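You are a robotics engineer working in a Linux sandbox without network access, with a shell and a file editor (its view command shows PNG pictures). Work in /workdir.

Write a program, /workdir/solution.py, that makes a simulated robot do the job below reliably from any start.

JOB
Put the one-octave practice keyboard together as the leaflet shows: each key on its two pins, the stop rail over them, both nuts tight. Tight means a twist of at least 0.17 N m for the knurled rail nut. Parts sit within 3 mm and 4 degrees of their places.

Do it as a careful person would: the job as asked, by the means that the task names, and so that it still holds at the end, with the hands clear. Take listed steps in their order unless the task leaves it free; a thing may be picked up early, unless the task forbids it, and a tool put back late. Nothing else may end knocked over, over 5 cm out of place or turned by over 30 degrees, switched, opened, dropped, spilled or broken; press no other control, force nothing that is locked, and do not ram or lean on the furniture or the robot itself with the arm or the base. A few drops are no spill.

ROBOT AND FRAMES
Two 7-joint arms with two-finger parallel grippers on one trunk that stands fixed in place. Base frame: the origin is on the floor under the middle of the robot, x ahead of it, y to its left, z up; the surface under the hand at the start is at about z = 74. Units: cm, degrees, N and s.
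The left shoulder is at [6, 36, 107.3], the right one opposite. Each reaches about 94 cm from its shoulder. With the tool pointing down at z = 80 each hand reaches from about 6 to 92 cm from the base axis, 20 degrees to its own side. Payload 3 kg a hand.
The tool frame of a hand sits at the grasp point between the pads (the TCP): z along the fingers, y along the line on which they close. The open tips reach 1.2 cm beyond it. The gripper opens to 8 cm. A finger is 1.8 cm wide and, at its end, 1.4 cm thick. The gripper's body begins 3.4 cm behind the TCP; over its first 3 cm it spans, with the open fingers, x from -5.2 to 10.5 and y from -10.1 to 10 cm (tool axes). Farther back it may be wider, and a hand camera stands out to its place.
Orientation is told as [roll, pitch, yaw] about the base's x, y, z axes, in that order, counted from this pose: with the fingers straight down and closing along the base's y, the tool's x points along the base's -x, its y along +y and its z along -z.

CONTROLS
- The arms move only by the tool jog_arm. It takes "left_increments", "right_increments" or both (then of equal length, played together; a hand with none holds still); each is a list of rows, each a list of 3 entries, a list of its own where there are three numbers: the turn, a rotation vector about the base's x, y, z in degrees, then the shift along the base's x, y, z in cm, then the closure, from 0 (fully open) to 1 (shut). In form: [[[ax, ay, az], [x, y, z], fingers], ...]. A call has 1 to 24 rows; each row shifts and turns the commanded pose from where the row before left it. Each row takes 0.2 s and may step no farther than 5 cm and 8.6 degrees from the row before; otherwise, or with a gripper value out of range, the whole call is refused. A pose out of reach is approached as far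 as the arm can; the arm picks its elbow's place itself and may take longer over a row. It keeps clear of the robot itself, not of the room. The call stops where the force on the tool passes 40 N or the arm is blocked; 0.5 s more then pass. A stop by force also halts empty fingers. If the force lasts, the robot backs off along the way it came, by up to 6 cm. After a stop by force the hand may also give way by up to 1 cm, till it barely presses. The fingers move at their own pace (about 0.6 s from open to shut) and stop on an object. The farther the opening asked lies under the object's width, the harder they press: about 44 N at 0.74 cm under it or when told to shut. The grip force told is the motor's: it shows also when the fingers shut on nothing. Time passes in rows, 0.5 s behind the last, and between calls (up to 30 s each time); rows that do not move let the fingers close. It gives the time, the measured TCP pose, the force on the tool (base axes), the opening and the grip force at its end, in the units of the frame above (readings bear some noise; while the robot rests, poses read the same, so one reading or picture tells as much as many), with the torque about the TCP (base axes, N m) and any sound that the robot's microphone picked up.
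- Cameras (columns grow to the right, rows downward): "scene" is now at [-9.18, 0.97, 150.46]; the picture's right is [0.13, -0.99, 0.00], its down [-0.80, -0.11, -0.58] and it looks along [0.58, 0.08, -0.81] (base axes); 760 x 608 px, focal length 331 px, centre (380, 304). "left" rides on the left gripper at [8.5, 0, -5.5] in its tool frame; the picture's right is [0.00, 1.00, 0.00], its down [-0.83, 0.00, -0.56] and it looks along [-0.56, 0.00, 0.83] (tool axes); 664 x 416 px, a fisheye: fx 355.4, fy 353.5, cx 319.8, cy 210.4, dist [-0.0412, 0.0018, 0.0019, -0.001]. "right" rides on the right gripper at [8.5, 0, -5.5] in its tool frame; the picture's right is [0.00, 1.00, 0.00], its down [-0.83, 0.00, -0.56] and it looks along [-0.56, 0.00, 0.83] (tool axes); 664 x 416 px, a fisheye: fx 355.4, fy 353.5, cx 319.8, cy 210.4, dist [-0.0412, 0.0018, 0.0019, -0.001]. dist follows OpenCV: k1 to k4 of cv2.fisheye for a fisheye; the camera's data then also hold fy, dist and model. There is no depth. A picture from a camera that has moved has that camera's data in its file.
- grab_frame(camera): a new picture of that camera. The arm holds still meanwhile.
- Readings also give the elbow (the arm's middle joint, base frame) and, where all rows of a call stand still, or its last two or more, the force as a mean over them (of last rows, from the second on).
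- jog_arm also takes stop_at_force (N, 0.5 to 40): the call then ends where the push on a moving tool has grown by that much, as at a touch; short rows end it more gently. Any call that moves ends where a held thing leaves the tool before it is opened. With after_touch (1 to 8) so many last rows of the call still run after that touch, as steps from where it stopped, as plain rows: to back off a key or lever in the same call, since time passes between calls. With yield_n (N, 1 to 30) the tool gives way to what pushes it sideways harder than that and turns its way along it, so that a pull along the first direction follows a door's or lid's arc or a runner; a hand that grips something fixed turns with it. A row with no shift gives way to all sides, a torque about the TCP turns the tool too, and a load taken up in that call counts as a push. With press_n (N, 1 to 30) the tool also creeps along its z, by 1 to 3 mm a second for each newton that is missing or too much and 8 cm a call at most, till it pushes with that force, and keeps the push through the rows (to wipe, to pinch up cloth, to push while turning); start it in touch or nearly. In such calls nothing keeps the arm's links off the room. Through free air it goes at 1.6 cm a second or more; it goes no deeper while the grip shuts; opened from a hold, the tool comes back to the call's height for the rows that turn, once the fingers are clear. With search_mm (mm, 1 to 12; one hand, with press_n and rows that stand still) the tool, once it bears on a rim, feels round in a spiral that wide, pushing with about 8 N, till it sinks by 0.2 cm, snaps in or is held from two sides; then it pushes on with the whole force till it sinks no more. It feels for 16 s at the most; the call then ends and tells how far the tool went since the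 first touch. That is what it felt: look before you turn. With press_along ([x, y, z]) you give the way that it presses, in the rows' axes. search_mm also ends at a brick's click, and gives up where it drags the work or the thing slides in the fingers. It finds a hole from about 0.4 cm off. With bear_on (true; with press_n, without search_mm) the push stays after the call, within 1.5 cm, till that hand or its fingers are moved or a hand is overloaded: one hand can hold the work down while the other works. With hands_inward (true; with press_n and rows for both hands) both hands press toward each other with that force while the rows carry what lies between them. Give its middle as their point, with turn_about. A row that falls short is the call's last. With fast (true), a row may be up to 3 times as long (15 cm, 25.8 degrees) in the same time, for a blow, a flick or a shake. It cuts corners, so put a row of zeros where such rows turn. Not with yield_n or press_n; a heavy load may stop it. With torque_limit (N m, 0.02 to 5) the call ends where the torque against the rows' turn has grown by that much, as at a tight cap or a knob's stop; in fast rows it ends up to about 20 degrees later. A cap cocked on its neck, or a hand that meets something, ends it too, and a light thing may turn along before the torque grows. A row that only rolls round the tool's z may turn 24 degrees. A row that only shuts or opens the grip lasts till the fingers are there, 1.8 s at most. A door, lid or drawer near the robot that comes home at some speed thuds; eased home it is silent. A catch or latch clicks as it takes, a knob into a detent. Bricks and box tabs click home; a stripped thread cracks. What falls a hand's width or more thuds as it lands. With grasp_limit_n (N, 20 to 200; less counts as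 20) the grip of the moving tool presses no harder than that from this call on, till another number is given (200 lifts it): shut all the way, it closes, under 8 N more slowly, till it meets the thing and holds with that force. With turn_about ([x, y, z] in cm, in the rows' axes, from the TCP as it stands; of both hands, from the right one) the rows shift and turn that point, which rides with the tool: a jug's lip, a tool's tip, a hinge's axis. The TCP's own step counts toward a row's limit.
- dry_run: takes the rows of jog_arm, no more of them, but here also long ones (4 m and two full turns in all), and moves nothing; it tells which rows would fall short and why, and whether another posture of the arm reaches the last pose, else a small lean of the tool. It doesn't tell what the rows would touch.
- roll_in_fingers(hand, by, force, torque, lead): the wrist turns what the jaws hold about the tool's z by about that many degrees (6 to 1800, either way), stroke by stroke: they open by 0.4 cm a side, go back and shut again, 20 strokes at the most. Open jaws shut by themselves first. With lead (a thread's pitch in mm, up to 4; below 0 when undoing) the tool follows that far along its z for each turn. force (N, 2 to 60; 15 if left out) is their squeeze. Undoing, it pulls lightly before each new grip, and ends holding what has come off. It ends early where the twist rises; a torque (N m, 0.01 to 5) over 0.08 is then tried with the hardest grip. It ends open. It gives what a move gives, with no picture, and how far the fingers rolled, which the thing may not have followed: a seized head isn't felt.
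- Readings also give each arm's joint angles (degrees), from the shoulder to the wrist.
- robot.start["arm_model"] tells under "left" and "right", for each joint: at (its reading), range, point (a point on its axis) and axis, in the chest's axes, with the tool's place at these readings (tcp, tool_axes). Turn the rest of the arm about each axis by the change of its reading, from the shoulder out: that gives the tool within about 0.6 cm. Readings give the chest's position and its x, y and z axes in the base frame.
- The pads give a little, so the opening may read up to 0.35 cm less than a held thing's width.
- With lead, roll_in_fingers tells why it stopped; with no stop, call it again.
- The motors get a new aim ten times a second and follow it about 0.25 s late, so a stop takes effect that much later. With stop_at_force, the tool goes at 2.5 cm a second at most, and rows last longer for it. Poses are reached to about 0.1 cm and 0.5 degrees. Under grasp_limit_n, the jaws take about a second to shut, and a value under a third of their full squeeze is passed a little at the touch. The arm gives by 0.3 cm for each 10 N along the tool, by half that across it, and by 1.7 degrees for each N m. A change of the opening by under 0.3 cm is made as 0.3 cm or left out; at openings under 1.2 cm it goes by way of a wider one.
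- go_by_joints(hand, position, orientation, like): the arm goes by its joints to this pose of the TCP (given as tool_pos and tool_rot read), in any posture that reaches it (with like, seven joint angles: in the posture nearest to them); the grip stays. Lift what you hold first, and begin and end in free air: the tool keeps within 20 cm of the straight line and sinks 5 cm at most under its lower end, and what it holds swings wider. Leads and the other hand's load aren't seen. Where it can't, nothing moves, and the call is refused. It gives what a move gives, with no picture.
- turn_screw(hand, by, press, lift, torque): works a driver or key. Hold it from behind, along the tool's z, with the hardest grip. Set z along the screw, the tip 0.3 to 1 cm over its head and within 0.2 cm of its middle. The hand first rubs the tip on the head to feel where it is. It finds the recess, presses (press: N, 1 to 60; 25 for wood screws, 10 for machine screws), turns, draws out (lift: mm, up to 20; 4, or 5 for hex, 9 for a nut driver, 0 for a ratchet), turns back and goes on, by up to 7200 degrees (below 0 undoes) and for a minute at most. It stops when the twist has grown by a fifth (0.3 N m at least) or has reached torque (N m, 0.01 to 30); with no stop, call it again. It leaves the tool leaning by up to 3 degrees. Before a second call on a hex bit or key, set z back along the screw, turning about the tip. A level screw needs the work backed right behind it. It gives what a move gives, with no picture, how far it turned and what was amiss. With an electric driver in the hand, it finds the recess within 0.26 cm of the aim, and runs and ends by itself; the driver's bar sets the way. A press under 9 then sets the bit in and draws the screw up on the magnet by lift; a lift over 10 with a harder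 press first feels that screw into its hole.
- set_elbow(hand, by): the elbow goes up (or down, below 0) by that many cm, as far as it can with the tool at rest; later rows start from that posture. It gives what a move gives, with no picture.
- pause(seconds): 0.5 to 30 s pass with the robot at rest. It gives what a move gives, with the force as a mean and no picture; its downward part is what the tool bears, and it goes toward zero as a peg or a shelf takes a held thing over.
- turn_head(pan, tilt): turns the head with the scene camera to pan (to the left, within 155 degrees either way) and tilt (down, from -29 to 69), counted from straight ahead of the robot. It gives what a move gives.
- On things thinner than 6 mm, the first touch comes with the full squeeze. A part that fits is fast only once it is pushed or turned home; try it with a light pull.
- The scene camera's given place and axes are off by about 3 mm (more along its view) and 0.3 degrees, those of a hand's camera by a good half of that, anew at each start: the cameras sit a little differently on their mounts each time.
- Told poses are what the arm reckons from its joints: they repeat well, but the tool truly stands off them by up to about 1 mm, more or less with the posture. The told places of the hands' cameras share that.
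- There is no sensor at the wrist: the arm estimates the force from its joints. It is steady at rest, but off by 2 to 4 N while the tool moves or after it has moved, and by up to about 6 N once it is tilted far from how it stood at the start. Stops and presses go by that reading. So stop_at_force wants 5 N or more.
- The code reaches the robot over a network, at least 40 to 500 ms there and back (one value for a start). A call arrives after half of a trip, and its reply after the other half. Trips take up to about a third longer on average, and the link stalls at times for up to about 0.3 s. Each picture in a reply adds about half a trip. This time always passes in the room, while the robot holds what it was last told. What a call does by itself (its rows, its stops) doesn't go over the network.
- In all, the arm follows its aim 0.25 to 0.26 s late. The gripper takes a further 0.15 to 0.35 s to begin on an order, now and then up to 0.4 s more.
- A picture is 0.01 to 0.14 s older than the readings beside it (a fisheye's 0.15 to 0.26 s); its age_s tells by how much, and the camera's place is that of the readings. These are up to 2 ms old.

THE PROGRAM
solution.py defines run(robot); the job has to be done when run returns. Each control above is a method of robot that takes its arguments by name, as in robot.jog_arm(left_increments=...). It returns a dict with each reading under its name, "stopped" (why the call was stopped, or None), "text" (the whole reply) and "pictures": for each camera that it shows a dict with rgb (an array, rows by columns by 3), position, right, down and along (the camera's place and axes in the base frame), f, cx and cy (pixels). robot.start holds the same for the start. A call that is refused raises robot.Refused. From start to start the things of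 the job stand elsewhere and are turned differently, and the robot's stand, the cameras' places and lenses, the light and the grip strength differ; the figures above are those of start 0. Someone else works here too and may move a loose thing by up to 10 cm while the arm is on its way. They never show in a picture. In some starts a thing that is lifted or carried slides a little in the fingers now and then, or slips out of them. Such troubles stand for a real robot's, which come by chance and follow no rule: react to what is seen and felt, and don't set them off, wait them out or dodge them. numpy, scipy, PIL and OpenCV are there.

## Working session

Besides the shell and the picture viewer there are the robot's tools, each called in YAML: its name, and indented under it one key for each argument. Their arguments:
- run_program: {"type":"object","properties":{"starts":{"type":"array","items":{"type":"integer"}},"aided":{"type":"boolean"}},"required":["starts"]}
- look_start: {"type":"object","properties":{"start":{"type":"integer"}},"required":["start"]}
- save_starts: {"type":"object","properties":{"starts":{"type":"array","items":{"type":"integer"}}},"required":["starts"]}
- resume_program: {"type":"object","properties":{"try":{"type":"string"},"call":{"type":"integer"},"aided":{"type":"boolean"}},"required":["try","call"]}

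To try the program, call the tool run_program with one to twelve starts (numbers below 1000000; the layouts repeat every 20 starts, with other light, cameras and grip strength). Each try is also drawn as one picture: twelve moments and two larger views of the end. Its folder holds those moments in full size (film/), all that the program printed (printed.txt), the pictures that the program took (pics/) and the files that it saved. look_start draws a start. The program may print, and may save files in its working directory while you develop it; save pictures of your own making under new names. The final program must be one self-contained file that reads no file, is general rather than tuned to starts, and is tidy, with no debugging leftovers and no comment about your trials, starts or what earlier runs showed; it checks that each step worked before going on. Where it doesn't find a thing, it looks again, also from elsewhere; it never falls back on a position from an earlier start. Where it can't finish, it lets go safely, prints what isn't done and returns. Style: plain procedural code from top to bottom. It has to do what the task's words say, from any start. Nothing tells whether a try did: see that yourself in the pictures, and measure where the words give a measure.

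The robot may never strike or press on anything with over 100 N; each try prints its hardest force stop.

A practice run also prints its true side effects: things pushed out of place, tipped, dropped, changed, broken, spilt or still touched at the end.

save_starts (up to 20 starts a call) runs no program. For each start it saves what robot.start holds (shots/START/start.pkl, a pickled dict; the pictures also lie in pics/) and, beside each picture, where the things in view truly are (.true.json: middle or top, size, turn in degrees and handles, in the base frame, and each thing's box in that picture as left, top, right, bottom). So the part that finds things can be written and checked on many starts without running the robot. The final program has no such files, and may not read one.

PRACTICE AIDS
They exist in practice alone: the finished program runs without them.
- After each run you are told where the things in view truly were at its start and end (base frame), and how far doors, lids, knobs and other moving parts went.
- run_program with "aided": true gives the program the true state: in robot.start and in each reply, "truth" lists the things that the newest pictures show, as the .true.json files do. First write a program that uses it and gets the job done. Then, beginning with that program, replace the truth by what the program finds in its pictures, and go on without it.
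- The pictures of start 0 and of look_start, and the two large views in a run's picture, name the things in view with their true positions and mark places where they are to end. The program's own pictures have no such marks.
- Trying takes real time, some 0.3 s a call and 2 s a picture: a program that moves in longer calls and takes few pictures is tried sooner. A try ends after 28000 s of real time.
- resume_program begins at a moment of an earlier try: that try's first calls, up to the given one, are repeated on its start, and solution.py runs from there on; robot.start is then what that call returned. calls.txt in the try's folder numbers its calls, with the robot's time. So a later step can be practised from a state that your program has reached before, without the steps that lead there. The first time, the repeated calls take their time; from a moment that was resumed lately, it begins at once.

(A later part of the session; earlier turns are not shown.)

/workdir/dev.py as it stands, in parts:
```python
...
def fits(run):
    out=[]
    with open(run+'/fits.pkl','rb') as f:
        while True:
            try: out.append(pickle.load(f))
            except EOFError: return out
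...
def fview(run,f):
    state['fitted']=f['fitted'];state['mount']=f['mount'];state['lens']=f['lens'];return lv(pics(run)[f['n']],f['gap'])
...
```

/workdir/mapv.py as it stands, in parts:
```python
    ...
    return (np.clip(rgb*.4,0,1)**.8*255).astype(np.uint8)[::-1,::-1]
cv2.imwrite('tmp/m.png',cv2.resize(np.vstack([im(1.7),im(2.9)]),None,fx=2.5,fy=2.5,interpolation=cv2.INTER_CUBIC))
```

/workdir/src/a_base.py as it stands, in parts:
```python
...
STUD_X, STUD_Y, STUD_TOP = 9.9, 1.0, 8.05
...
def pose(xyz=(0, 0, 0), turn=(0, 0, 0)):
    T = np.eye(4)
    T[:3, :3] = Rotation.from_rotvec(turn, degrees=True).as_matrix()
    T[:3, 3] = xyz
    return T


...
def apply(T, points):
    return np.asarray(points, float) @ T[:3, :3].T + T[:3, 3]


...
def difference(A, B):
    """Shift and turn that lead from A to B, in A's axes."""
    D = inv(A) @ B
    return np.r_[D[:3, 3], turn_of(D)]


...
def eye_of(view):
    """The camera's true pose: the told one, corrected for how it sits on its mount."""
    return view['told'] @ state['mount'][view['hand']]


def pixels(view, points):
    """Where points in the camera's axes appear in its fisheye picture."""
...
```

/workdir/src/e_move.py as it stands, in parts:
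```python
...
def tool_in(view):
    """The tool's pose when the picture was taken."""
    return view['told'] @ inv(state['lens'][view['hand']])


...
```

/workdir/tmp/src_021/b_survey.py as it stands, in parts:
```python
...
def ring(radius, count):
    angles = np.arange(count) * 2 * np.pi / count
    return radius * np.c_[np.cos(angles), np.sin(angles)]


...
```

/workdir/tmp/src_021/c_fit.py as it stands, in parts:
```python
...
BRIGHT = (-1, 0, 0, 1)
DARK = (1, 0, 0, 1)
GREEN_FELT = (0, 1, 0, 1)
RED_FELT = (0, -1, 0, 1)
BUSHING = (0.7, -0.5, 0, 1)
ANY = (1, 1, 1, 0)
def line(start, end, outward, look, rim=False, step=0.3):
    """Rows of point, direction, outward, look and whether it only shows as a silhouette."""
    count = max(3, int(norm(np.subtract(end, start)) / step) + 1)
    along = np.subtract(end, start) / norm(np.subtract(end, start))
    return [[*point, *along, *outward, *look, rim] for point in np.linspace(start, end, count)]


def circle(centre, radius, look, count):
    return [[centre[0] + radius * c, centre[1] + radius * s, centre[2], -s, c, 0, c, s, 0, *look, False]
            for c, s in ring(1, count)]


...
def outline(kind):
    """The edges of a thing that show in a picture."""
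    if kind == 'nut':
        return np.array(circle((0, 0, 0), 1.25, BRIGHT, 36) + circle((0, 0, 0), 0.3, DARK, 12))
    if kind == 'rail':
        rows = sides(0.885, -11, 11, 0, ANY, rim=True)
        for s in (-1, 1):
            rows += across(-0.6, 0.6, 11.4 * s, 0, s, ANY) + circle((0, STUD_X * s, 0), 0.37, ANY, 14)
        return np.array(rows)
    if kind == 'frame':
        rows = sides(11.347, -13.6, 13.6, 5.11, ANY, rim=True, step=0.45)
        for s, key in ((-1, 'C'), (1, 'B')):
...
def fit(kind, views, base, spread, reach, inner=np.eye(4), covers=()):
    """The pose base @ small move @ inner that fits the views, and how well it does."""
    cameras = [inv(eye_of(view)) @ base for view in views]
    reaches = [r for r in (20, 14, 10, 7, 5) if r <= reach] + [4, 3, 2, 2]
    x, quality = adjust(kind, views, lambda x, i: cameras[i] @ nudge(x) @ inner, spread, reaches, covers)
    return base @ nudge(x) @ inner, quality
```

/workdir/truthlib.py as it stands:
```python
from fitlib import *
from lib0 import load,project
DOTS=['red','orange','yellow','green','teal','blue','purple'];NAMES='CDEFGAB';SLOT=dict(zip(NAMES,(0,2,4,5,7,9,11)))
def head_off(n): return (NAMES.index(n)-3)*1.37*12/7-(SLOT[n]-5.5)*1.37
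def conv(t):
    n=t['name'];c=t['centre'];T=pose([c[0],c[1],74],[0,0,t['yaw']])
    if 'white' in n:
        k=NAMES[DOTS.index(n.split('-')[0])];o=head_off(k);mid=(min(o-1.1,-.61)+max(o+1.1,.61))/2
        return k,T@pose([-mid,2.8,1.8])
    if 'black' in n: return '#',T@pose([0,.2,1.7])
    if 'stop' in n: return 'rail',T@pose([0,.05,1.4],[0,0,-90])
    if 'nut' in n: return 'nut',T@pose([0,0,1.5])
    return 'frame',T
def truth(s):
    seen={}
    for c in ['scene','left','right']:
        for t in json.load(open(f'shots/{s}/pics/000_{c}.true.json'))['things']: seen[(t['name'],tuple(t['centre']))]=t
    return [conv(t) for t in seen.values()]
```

```bash
cd /workdir && cat > t6.py <<'E'
import dev
from dev import *
base=outline
def mk(look):
    def o(kind):
        if kind!='nut': return base(kind)
        return np.array(circle((0,0,0),1.25,look,36)+circle((0,0,0),0.3,DARK,12))
    return o
L=(('B',BRIGHT),('any',ANY),('brass',(0,-1,1,1)),('mix',(-0.3,-1,1,1)),('mix2',(-0.6,-1,1,1)));R=[]
for run in sorted(glob.glob('runs/02[12]*')):
    F=[f for f in fits(run) if f['kind']=='nut'];seen=set()
    for f in F:
        if f['n'] in seen or f['gap']>7 : continue
        seen.add(f['n']);v=fview(run,f);o=[]
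        for name,look in L:
            dev.outline=mk(look);T,q=fit('nut',[v],f['base'],np.maximum(f['spread'],(.1,.1,.1,.5,.5,.1)),7,f['inner'],f['covers'])
            o.append([q,*(inv(tool_in(v))@T)[:3,3]])
        R.append((run[-2:],f['n'],f['gap'],np.array(o)))
for name,sel in (('held',lambda r:r[2]<3),('rolled',lambda r:r[2]>3 and r[3][0,3]<1.5),('table',lambda r:r[2]>3 and r[3][0,3]>1.5 and r[3][0,0]>0.2)):
    A=np.array([r[3] for r in R if sel(r)]);print(name,len(A))
    for i,(n,_) in enumerate(L): print('  ',n,'q',np.percentile(A[:,i,0],[0,5,25,50]),'d',(A[:,i,1:]-A[:,1,1:]).mean(0),np.abs(A[:,i,1:]-A[:,1,1:]).max(0))
print([(r[0],r[1],r[3][:,0]) for r in R if .2<r[3][:,0].max() and r[3][1,0]<.75])
E
python t6.py
```

```text
held 162
   B q [0.26 0.52 0.62 0.74] d [ 0.01 -0.   -0.01] [0.06 0.01 0.05]
   any q [0.3  0.95 1.   1.  ] d [0. 0. 0.] [0. 0. 0.]
   brass q [0.3  0.83 0.89 0.92] d [ 0. -0.  0.] [0.03 0.   0.02]
   mix q [0.3  0.86 0.9  0.95] d [ 0. -0.  0.] [0.02 0.   0.02]
   mix2 q [0.3  0.87 0.91 0.96] d [ 0. -0.  0.] [0.03 0.01 0.02]
rolled 59
   B q [0.17 0.58 0.71 0.92] d [-0.   -0.    0.01] [0.11 0.04 0.29]
   any q [0.12 0.29 0.92 1.  ] d [0. 0. 0.] [0. 0. 0.]
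   brass q [0.67 0.75 0.88 0.96] d [ 0.01 -0.    0.01] [0.09 0.05 0.29]
   mix q [0.17 0.79 0.9  0.96] d [ 0.   -0.    0.01] [0.12 0.04 0.28]
   mix2 q [0.12 0.79 0.92 0.96] d [ 0.   -0.    0.01] [0.12 0.04 0.28]
table 36
   B q [0.71 0.95 1.   1.  ] d [-0.01  0.    0.01] [0.02 0.01 0.02]
   any q [1. 1. 1. 1.] d [0. 0. 0.] [0. 0. 0.]
   brass q [0.96 1.   1.   1.  ] d [ 0.01 -0.   -0.  ] [0.02 0.   0.01]
   mix q [0.96 1.   1.   1.  ] d [ 0. -0. -0.] [0.01 0.   0.01]
   mix2 q [0.96 1.   1.   1.  ] d [0. 0. 0.] [0. 0. 0.]
[('t0', 142, array([0.88, 0.29, 0.92, 0.92, 0.92])), ('28', 143, array([0.96, 0.25, 0.96, 0.96, 0.96])), ('29', 134, array([0.17, 0.12, 0.96, 0.17, 0.12])), ('33', 119, array([0.26, 0.3 , 0.3 , 0.3 , 0.3 ])), ('33', 165, array([0.92, 0.19, 0.67, 0.92, 0.92]))]
```

```bash
cd /workdir && sed -i 's/^BUSHING = /BRASS = (0, -1, 1, 1)\nBUSHING = /; s/circle((0, 0, 0), 1.25, BRIGHT, 36)/circle((0, 0, 0), 1.25, BRASS, 36)/' src/c_fit.py && cat > t7.py <<'E'
from dev import *
out=[]
for s,ns in ((26,(123,124)),(29,(120,121)),(34,(202,203)),(33,(114,115)),(32,(140,141))):
    run=f'runs/022_start{s}';F=fits(run)
    for n in ns:
        f=[f for f in F if f['n']==n and f['kind']=='frame'][-1];v=fview(run,f);sc=4
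        im=cv2.resize((255*(v['rgb'][...,::-1]/255)**.7).astype(np.uint8),None,fx=sc,fy=sc,interpolation=cv2.INTER_CUBIC)
        x=min((-STUD_X,STUD_X),key=lambda x:norm(apply(f['T'],(x,1,8))-tool_in(v)[:3,3]))
        for z,r in ((STUD_TOP,.3),(6.6,.37)):
            for p in pixels(v,apply(inv(eye_of(v))@f['T'],np.c_[ring(r,12)+(x,1),np.full(12,z)])):
                cv2.circle(im,tuple(np.rint(((p+.5)*sc-.5)*16).astype(int)),20,(0,255,0),-1,cv2.LINE_AA,4)
        im=im[225*sc:385*sc,282*sc:358*sc].copy();cv2.putText(im,f'{s} {n}',(5,20),0,.7,(0,255,255),2);out.append(im)
cv2.imwrite('tmp/m.png',np.vstack([np.hstack(out[0::2]),np.hstack(out[1::2])]))
E
python t7.py
```

```text
Traceback (most recent call last):
  File "/workdir/t7.py", line 6, in <module>
    f=[f for f in F if f['n']==n and f['kind']=='frame'][-1];v=fview(run,f);sc=4
      ~~~~~~~~~~~~~~~~~~~~~~~~~~~~~~~~~~~~~~~~~~~~~~~~~~^^^^
IndexError: list index out of range
```

View /workdir/tmp/m.png

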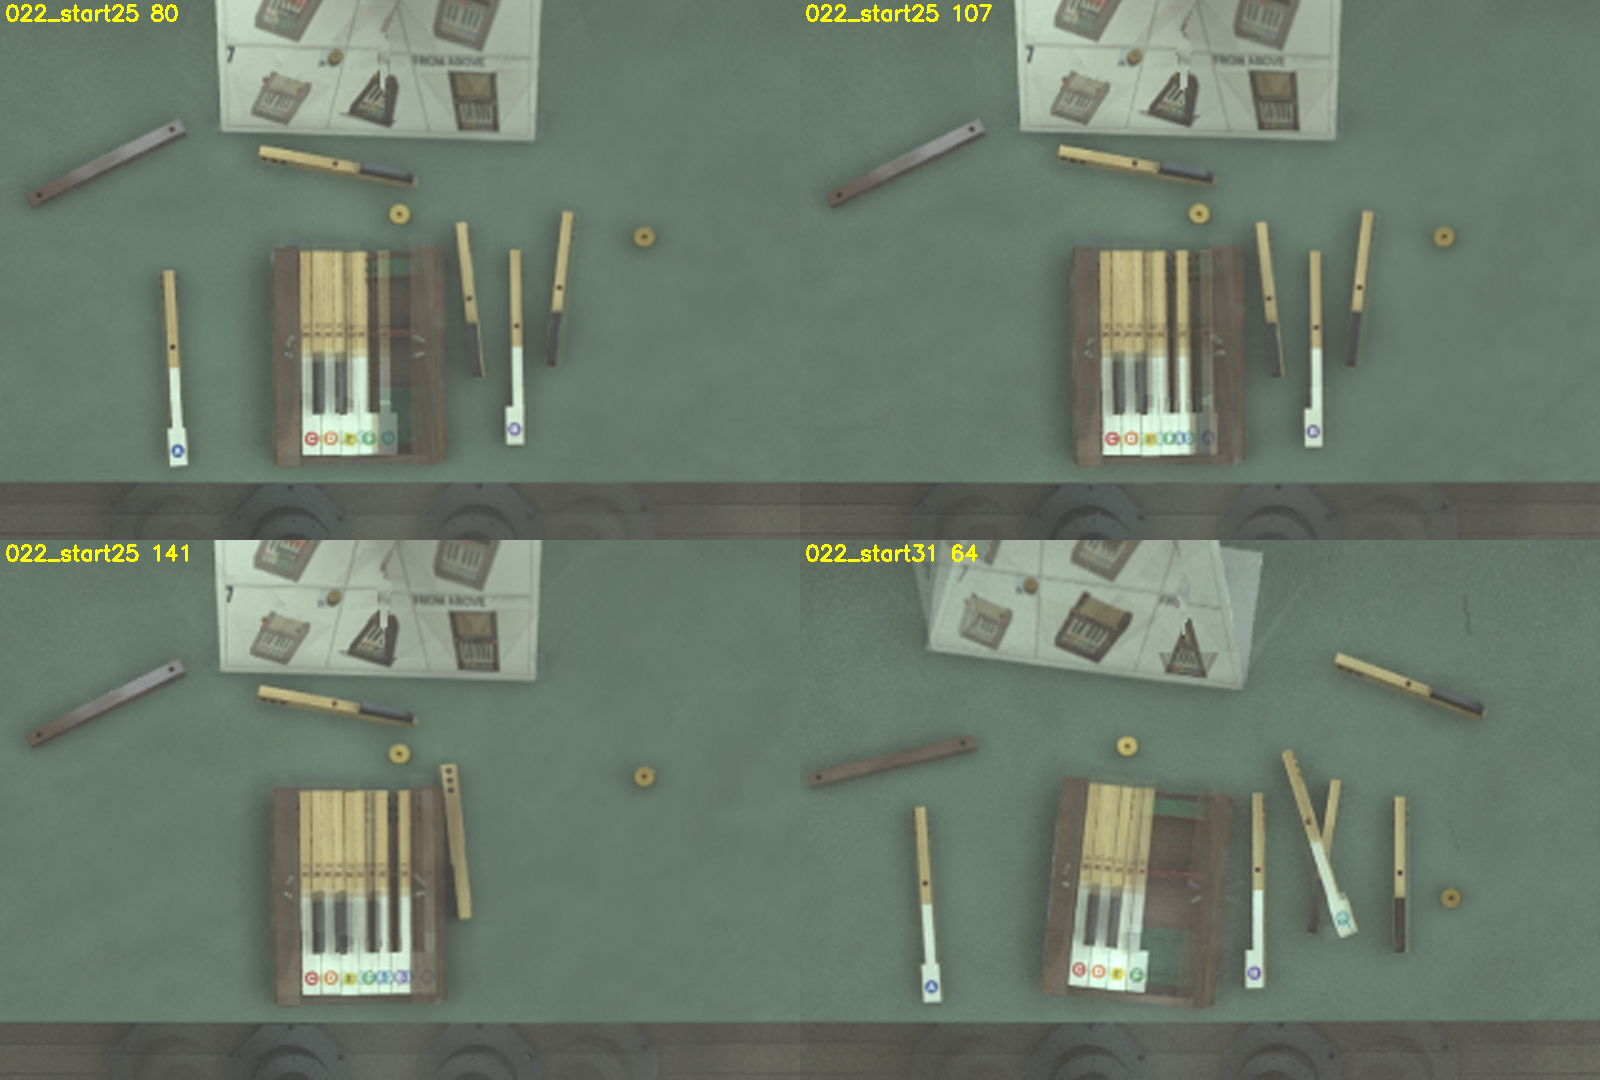

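```bash
cd /workdir && cat > t7.py <<'E'
from dev import *
out=[]
for s,k in ((26,0),(29,0),(34,1),(33,0),(32,1)):
    run=f'runs/022_start{s}';F=fits(run)
    ns=sorted({f['n'] for f in F if f['kind']=='frame' and len(f['fitted'])==13+k and f['gap']<3})[:2]
    for n in ns:
        f=[f for f in F if f['n']==n and f['kind']=='frame'][-1];v=fview(run,f);sc=4
        im=cv2.resize((255*(v['rgb'][...,::-1]/255)**.7).astype(np.uint8),None,fx=sc,fy=sc,interpolation=cv2.INTER_CUBIC)
        x=min((-STUD_X,STUD_X),key=lambda x:norm(apply(f['T'],(x,1,8))-tool_in(v)[:3,3]))
        for z,r in ((STUD_TOP,.3),(6.6,.37)):
            for p in pixels(v,apply(inv(eye_of(v))@f['T'],np.c_[ring(r,12)+(x,1),np.full(12,z)])):
                cv2.circle(im,tuple(np.rint(((p+.5)*sc-.5)*16).astype(int)),20,(0,255,0),-1,cv2.LINE_AA,4)
        im=im[235*sc:365*sc,282*sc:358*sc].copy();cv2.putText(im,f'{s} {n}',(5,20),0,.7,(0,255,255),2);out.append(im)
cv2.imwrite('tmp/m.png',np.vstack([np.hstack(out[0::2]),np.hstack(out[1::2])]))
E
python t7.py
```

```text
(no output)
```

View /workdir/tmp/m.png

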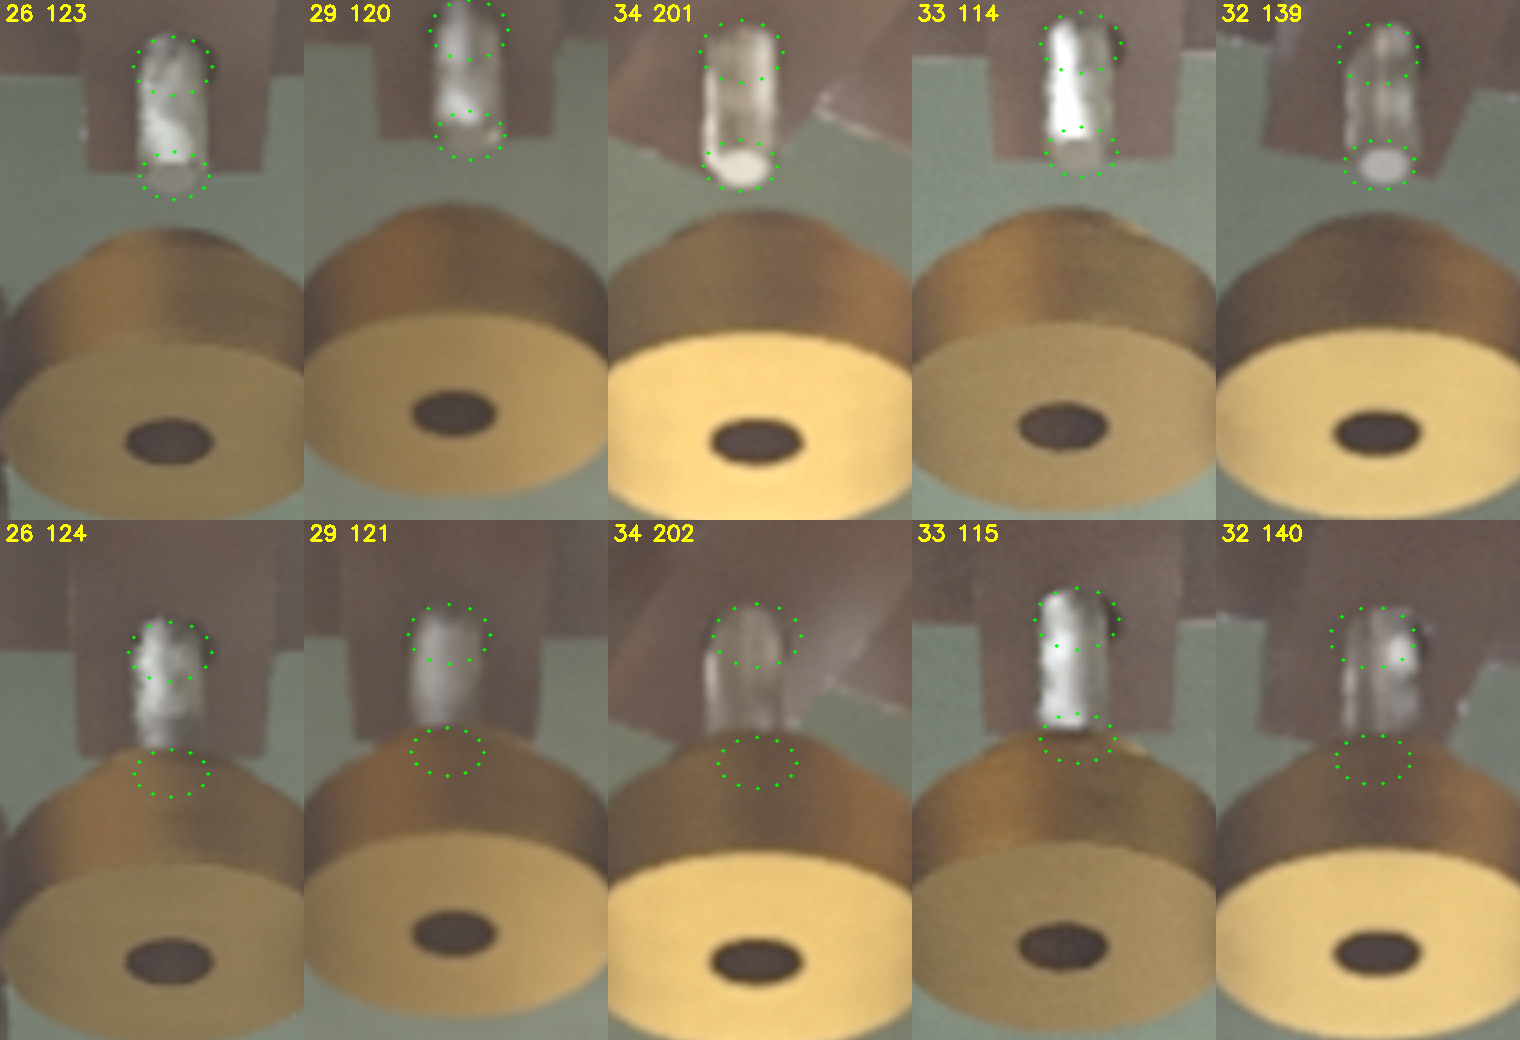

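```bash
cd /workdir && cat > t8.py <<'E'
import dev
from dev import *
base=outline;bbody=body
def o(kind):
    if kind!='stud': return base(kind)
    e=dev.EYE;rows=[]
    for side in (-1,1):
        w=np.cross((0,0,side),e);w/=norm(w)
        rows+=line(0.29*w+(0,0,-1.2),0.29*w+(0,0,-0.25),w,dev.LOOK,step=0.06)
    return np.array(rows+circle((0,0,0),0.21,ANY,16))
dev.outline=o;dev.body=lambda k:[] if k=='stud' else bbody(k)
for run in sorted(glob.glob('runs/022*')):
  F=fits(run)
  for k in (0,1):
    ns=sorted({f['n'] for f in F if f['kind']=='frame' and len(f['fitted'])==13+k and f['gap']<3})
    for n in ns[0::3][:2] :
        f=[f for f in F if f['n']==n and f['kind']=='frame'];f=max(f,key=lambda f:f['q']);v=fview(run,f);v['load']=f['covers'][-1:]
        S=f['T']@pose((STUD_X*(2*k-1),1,STUD_TOP));dev.EYE=apply(inv(S),eye_of(v)[:3,3]);out=[]
        for dev.LOOK in (GREEN_FELT,ANY,(-.3,1,0,1)):
            T,q=fit('stud',[v],S,(.08,.08,.02,.01,.01,.01),4);out.append('%.2f %s'%(q,difference(S,T)[:2]))
        print(run[-2:],k,n,' | '.join(out))
E
python t8.py
```

```text
26 0 123 0.00 [0.01 0.01] | 0.00 [-0.01  0.  ] | 0.00 [-0.  0.]
26 0 127 0.00 [0. 0.] | 0.00 [0. 0.] | 0.00 [0. 0.]
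26 1 164 0.88 [ 0.02 -0.  ] | 0.75 [ 0.02 -0.01] | 0.97 [ 0.02 -0.01]
28 0 134 0.00 [-0.    0.03] | 0.00 [-0.02  0.02] | 0.00 [-0.01  0.03]
28 1 152 0.75 [ 0.05 -0.  ] | 0.75 [0.04 0.02] | 0.75 [0.04 0.01]
29 0 120 0.80 [-0.02 -0.02] | 0.94 [-0.03 -0.  ] | 0.94 [-0.03 -0.01]
29 0 124 0.00 [-0. -0.] | 0.00 [-0. -0.] | 0.00 [-0. -0.]
29 1 139 0.00 [-0.01 -0.01] | 0.00 [-0.01 -0.  ] | 0.00 [-0.01 -0.  ]
32 0 124 0.00 [0.01 0.01] | 0.00 [-0.01  0.  ] | 0.00 [-0.01 -0.  ]
32 1 139 0.00 [-0.02  0.02] | 0.00 [-0.01 -0.  ] | 0.00 [-0.02  0.  ]
33 0 114 0.00 [0.01 0.02] | 0.00 [-0.02 -0.01] | 0.00 [-0.01  0.  ]
33 0 118 0.00 [0. 0.] | 0.00 [0. 0.] | 0.00 [0. 0.]
33 1 160 0.00 [-0.01 -0.02] | 0.00 [-0.01 -0.02] | 0.00 [-0.01 -0.02]
34 0 191 0.00 [0.01 0.02] | 0.00 [-0.01  0.01] | 0.00 [-0.    0.01]
34 1 201 0.00 [ 0.   -0.03] | 0.00 [ 0.   -0.02] | 0.00 [-0.01 -0.02]
34 1 205 0.00 [0. 0.] | 0.00 [0. 0.] | 0.00 [0. 0.]
```

```bash
cd /workdir; ls; wc -l src/*; cat mk.py; cat src/a_base.py src/b_survey.py
```

```text
crop.py
dev.py
explore_head.py
fitframe.py
fitlib.py
lg.py
lib0.py
mapv.py
mk.py
mkres.py
mont.py
ov.py
pics
res.py
res2.py
res3.py
runs
sa.py
sa2.py
shots
solution.py
src
start0
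t1.py
t2.py
t3.py
t4.py
t5.py
t6.py
t7.py
t8.py
tmp
truth_all.txt
truthlib.py
  158 src/a_base.py
  142 src/b_survey.py
  171 src/c_fit.py
   82 src/d_locate.py
  241 src/e_move.py
  136 src/f_plan.py
  419 src/g_steps.py
 1349 total
import sys,glob
fs=sorted(glob.glob('/workdir/src/[a-y]_*.py'))+sys.argv[1:]
open('/workdir/solution.py','w').write(''.join(open(f).read() for f in fs))
"""Assembles the one-octave practice keyboard: twelve keys, the stop rail and two nuts.

The hand cameras find the parts on the table and fit their outlines. Each part is picked up,
measured again in the fingers, lined up with the frame in one picture, lowered and checked.
Lengths are in cm, angles in degrees, poses are 4 x 4 matrices.
"""
import itertools

import cv2
import numpy as np
from numpy.linalg import inv, norm
from scipy.ndimage import gaussian_filter1d
from scipy.optimize import linear_sum_assignment
from scipy.spatial.transform import Rotation

# ---------------------------------------------------------------- the robot

TABLE = 74.0
SIDE = {'left': 1, 'right': -1}
DOWN = np.diag([-1.0, 1.0, -1.0, 1.0])
TIP = 1.2
OPEN = 8.0

# ---------------------------------------------------------------- the kit
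# Frame axes: x to the treble, y to the back, z up from the table.
# A part's origin lies on its top face; a key's is at its balance hole, with y towards the tail.

PITCH = 1.37
BALANCE_Y = 3.11
KEY_BED = 3.3
CHEEK_TOP = 5.2
STUD_X, STUD_Y, STUD_TOP = 9.9, 1.0, 8.05
THREAD_MM = 1.0
TWIST = 0.3
WHITE_SLOTS = {'C': 0, 'D': 2, 'E': 4, 'F': 5, 'G': 7, 'A': 9, 'B': 11}
DOT_TINTS = {'C': (0.68, 0.11), 'D': (0.5, -0.15), 'E': (0.27, -0.7), 'F': (-0.1, -0.13),
             'G': (-0.35, 0.13), 'A': (0.0, 0.6), 'B': (0.3, 0.55)}
HEIGHT = {'white': 1.8, 'black': 1.8, 'rail': 1.4, 'nut': 1.5, 'frame': 0.0, 'leaflet': 0.0,
          **{name: 1.8 for name in WHITE_SLOTS}}

state = {}


class Trouble(Exception):
    """A step did not go as planned and has to be taken again."""


# ---------------------------------------------------------------- geometry

def pose(xyz=(0, 0, 0), turn=(0, 0, 0)):
    T = np.eye(4)
    T[:3, :3] = Rotation.from_rotvec(turn, degrees=True).as_matrix()
    T[:3, 3] = xyz
    return T


def nudge(step):
    return pose(step[:3], step[3:6])


def apply(T, points):
    return np.asarray(points, float) @ T[:3, :3].T + T[:3, 3]


def turn_of(T):
    return Rotation.from_matrix(T[:3, :3]).as_rotvec(degrees=True)


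def difference(A, B):
    """Shift and turn that lead from A to B, in A's axes."""
    D = inv(A) @ B
    return np.r_[D[:3, 3], turn_of(D)]


def wrap(angle):
    return (angle + 180) % 360 - 180


def yaw_of(T):
    """The angle of the pose's y axis about the vertical, zero along the base's y."""
    return np.degrees(np.arctan2(-T[0, 1], T[1, 1]))


def lying(kind, x, y, yaw):
    return pose((x, y, TABLE + HEIGHT[kind]), (0, 0, yaw))


def head_offset(name):
    """How far the middle of a white key's wide head lies to the treble side of its lever."""
    return (list(WHITE_SLOTS).index(name) - 3) * PITCH * 12 / 7 - (WHITE_SLOTS[name] - 5.5) * PITCH


def crosses(eye, points, boxes):
    """Which of the lines of sight from the eye to the points pass through a box."""
    d = points - eye
    d = np.where(np.abs(d) < 1e-9, 1e-9, d)
    hidden = np.zeros(len(points), bool)
    for low, high in boxes:
        a, b = (np.array(low) - eye) / d, (np.array(high) - eye) / d
        enter, leave = np.minimum(a, b).max(1), np.maximum(a, b).min(1)
        hidden |= (enter < leave) & (enter < 1) & (leave > 0)
    return hidden


# ---------------------------------------------------------------- pictures

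def camera_pose(picture):
    T = np.eye(4)
    u, _, vt = np.linalg.svd(np.column_stack([picture['right'], picture['down'], picture['along']]))
    T[:3, :3] = u @ vt
    T[:3, 3] = picture['position']
    return T


def make_view(picture, hand, gap):
    rgb = np.asarray(picture['rgb'], np.float32)
    r, g, b = rgb[..., 0], rgb[..., 1], rgb[..., 2]
    return dict(picture, rgb=rgb, told=camera_pose(picture), hand=hand, gap=gap, load=[],
                channels=np.dstack([(r + 2 * g + b) / 4, 2.5 * (r - g), 1.2 * (b - g)]))


def eye_of(view):
    """The camera's true pose: the told one, corrected for how it sits on its mount."""
    return view['told'] @ state['mount'][view['hand']]


def pixels(view, points):
    """Where points in the camera's axes appear in its fisheye picture."""
    x, y, z = points[..., 0], points[..., 1], points[..., 2]
    r = np.hypot(x, y) + 1e-12
    t = np.arctan2(r, z)
    k, t2 = view['dist'], t * t
    s = t * (1 + t2 * (k[0] + t2 * (k[1] + t2 * (k[2] + t2 * k[3])))) / r
    return np.stack([view['cx'] + view['f'] * s * x, view['cy'] + view['fy'] * s * y], -1)


def in_sight(view, points):
    """Which points in the camera's axes lie inside the picture and not behind the gripper."""
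    uv = pixels(view, points)
    height, width = view['rgb'].shape[:2]
    inside = ((uv[:, 0] > 8) & (uv[:, 0] < width - 9) & (uv[:, 1] > 6) & (uv[:, 1] < height - 7)
              & (norm(uv - (view['cx'], view['cy']), axis=1) < view['f']))
    boxes = [((-2.6, -10.5, -10), (2.6, 10.5, -3.1))]
    for side in (1, -1):
        for x, near, far, top, end in ((1.15, -0.05, 1.7, -1.0, 1.45), (1.3, 0.3, 2.3, -1.8, -0.5),
                                       (1.3, 0.9, 3.0, -3.4, -1.3)):
            ys = sorted((side * (view['gap'] / 2 + near), side * (view['gap'] / 2 + far)))
            boxes.append(((-x, ys[0], top), (x, ys[1], end)))
    lens = state['lens'][view['hand']]
    inside[inside] = ~crosses(lens[:3, 3], apply(lens, points[inside]), boxes)
    return inside


def sample(image, uv):
    flat = np.asarray(uv, np.float32).reshape(-1, uv.shape[-2], 2)
    values = cv2.remap(image, flat, None, cv2.INTER_LINEAR, borderMode=cv2.BORDER_REPLICATE)
    return values.reshape(uv.shape[:-1] + (-1,))


# ---------------------------------------------------------------- finding things on the table

MAP_ORIGIN = np.array([20.0, -78.0])
MAP_SHAPE = (270, 468)
MAP_SCALE = 3
LEVELS = (0.0, 1.7, 2.9, 5.2)


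def tints(rgb):
    """Log brightness, redness and blueness."""
    log = np.log(rgb + 4)
    return np.stack([log[..., 1], log[..., 0] - log[..., 1], log[..., 2] - log[..., 1]], -1)


def ramp(value, zero, one):
    return np.clip((value - zero) / (one - zero), 0, 1)


def table_tint(tint, weight):
    """The green table's own tint around each cell of one picture's map."""
    middle = tint[weight > 0.25 * weight.max()]
    typical = np.median(middle[middle[:, 1] < np.percentile(middle[:, 1], 30)], axis=0)
    bare = (weight > 0) & (np.abs(tint - typical) < (0.45, 0.07, 0.12)).all(-1)
    bare = bare.astype(np.float32)[..., None]
    share = cv2.GaussianBlur(bare, (0, 0), 6 * MAP_SCALE)[..., None]
    return (cv2.GaussianBlur(tint * bare, (0, 0), 6 * MAP_SCALE) + 0.02 * typical) / (share + 0.02)


def map_table(views):
    """Maps of the table from above, one for each level, in tints relative to the bare table."""
    cells = MAP_ORIGIN + np.indices(MAP_SHAPE).reshape(2, -1).T / MAP_SCALE
    sums = {level: np.zeros(MAP_SHAPE + (4,), np.float32) for level in LEVELS}
    for view in views:
        eye, picture = eye_of(view), tints(view['rgb'])
        view['table'] = None
        for level in LEVELS:
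            points = apply(inv(eye), np.c_[cells, np.full(len(cells), TABLE + level)])
            weight = in_sight(view, points) * ((eye[2, 3] - TABLE) / norm(points, axis=1)) ** 12
            weight = weight.reshape(MAP_SHAPE)
            tint = sample(picture, pixels(view, points).reshape(MAP_SHAPE + (2,)))
            if view['table'] is None:
                view['table'] = table_tint(tint, weight)
            sums[level] += weight[..., None] * np.dstack([tint - view['table'], np.ones(MAP_SHAPE)])
    return {level: np.where(s[..., 3:] > 2e-3, s[..., :3] / (s[..., 3:] + 1e-12), np.nan)
            for level, s in sums.items()}


def table_top(tint):
    """The cells that lie on the table, and not on the floor around it."""
    bare = (np.abs(np.nan_to_num(tint, nan=9)) < (0.3, 0.06, 0.1)).all(-1).astype(np.uint8)
    rims = cv2.findContours(cv2.morphologyEx(bare, cv2.MORPH_OPEN, np.ones((3, 3))), cv2.RETR_EXTERNAL,
                            cv2.CHAIN_APPROX_SIMPLE)[0]
    return cv2.fillConvexPoly(0 * bare, cv2.convexHull(max(rims, key=cv2.contourArea)), 1)


def classify(maps):
    """For each material and level, how much each cell looks like it."""
    classes, top = {}, table_top(maps[0.0])
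    for level, tint in maps.items():
        light, red, blue = tint[..., 0], tint[..., 1], tint[..., 2]
        green = ramp(red, 0.13, 0.06) * ramp(light, 0.4, 0.25)
        white = ramp(light, 0.3, 0.5) * ramp(blue, -0.1, -0.02)
        yellow = ramp(light, -0.05, 0.15) * ramp(red, 0.12, 0.2) * ramp(blue, -0.04, -0.12)
        brown = ramp(red, 0.08, 0.16) * (1 - yellow) * ramp(light, 0.6, 0.4)
        dark = ramp(red, 0.04, 0.12) * ramp(light, 0.1, -0.15) * top
        pale = ramp(light, 0.0, 0.2) * ramp(red, 0.02, 0.07) * ramp(red, 0.26, 0.19)
        brass = ramp(red, 0.08, 0.16) * ramp(blue, -0.18, -0.28)
        for name, share in dict(green=green, white=white, yellow=yellow, brown=brown, dark=dark,
                                pale=pale, brass=brass).items():
            classes[name, level] = np.nan_to_num(share).astype(np.float32)
            classes['not ' + name, level] = 1 - classes[name, level]
    return classes


def spots(xs, ys):
    return np.array(list(itertools.product(xs, ys)), float)


def ring(radius, count):
    angles = np.arange(count) * 2 * np.pi / count
    return radius * np.c_[np.cos(angles), np.sin(angles)]


def template(kind):
    """Groups of spots on and around a thing, each with the material and level to be seen there."""
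    span = np.linspace
    lever = [('yellow', 1.7, spots((-0.25, 0.25), span(1, 9.6, 7))),
             ('yellow', 1.7, spots((0,), (-2.2, -1.2))),
             ('not yellow', 1.7, spots((-0.25, 0.25), (10.8, 11.3))),
             ('not yellow', 1.7, spots((-1.2, 1.2), span(-2, 9.6, 5)))]
    if state['fitted']:
        inside = [('white', 5.2, spots((-7.5,), (-11, -8, -5, -2))), ('yellow', 5.2, spots((-7.5,), (5, 8, 11)))]
    else:
        inside = [('green', 1.7, spots(span(-6, 6, 5), (-10.8, -9, -7, -5))),
                  ('brown', 1.7, spots(span(-6, 6, 5), (-3.2, -0.5, 6, 9)))]
    return {
        'white': lever + [('white', 1.7, spots((-0.25, 0.25), span(-3.5, -11.5, 6))),
                          ('not white', 1.7, spots((-1.2, 1.2), span(-3.5, -9.5, 4)))],
        'black': lever + [('dark', 2.9, spots((-0.2, 0.2), span(-4, -9.6, 5))),
                          ('not yellow', 2.9, spots((0,), (-3.8, -4.4)))],
        'rail': [('brown', 1.7, spots((-0.4, 0.4), span(-10.8, 10.8, 9))),
                 ('brown', 1.7, spots((0,), (-10.8, 10.8))),
                 ('green', 0.0, spots((-1.9, 1.9), span(-10, 10, 7))),
                 ('not brown', 1.7, spots((-0.4, 0.4), (-12.3, 12.3)))],
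        'nut': [('brass', 1.7, ring(0.8, 10)), ('not brass', 1.7, ring(1.9, 12)),
                ('not yellow', 1.7, ring(1.9, 12))],
        'frame': [('brown', 5.2, spots((-10.7, -9.1), span(-13.2, 13.2, 8))),
                  ('brown', 5.2, spots((9.1, 10.7), span(-13.2, 13.2, 8))),
                  ('not brown', 5.2, spots((-10, 10), (-15.8, 15.8))),
                  ('not brown', 5.2, spots((-13.2, 13.2), span(-12, 12, 7)))] + inside,
        'leaflet': [('pale', 0.0, spots(span(-19.5, 19.5, 21), (0.5, 1.0))),
                    ('green', 0.0, spots(span(-19.5, 19.5, 14), (-0.7,))),
                    ('pale', 2.9, spots(span(-19.5, 19.5, 21), (1.7,))),
                    ('pale', 1.7, spots((-20, 20), (1.0,))),
                    ('not pale', 1.7, spots((-22, 22), (0.6,)))]}[kind]


def best_matches(classes, kind, anchors, count, apart):
    """The best places (score, x, y, yaw) for a thing, tried at the anchor cells in all turns."""
    cells, groups = np.argwhere(anchors), template(kind)
    best, best_yaw = np.zeros(len(cells)), np.zeros(len(cells))
    turns = {'nut': [0], 'rail': range(0, 180, 2), 'leaflet': range(-130, -49)}.get(kind, range(0, 360, 2))
    padded = {(name, level): np.pad(classes[name, level], 80) for name, level, _ in groups}
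    width = MAP_SHAPE[1] + 160
    index = (cells + 80) @ (width, 1)
    for yaw in turns:
        turn = pose(turn=(0, 0, yaw))[:2, :2]
        live, score = np.arange(len(cells)), np.ones(len(cells))
        for name, level, where in groups:
            offsets = np.rint(where @ turn.T * MAP_SCALE).astype(int) @ (width, 1)
            score = score * (0.15 + 0.85 * padded[name, level].take(index[live, None] + offsets).mean(1))
            better = score > np.maximum(best[live], 0.15)
            live, score = live[better], score[better]
        best[live], best_yaw[live] = score, yaw
    matches, places = [], MAP_ORIGIN + cells / MAP_SCALE
    while len(matches) < count and best.any():
        i = best.argmax()
        matches.append((best[i], *places[i], best_yaw[i]))
        best[norm(places - places[i], axis=1) < apart] = 0
    return matches
```

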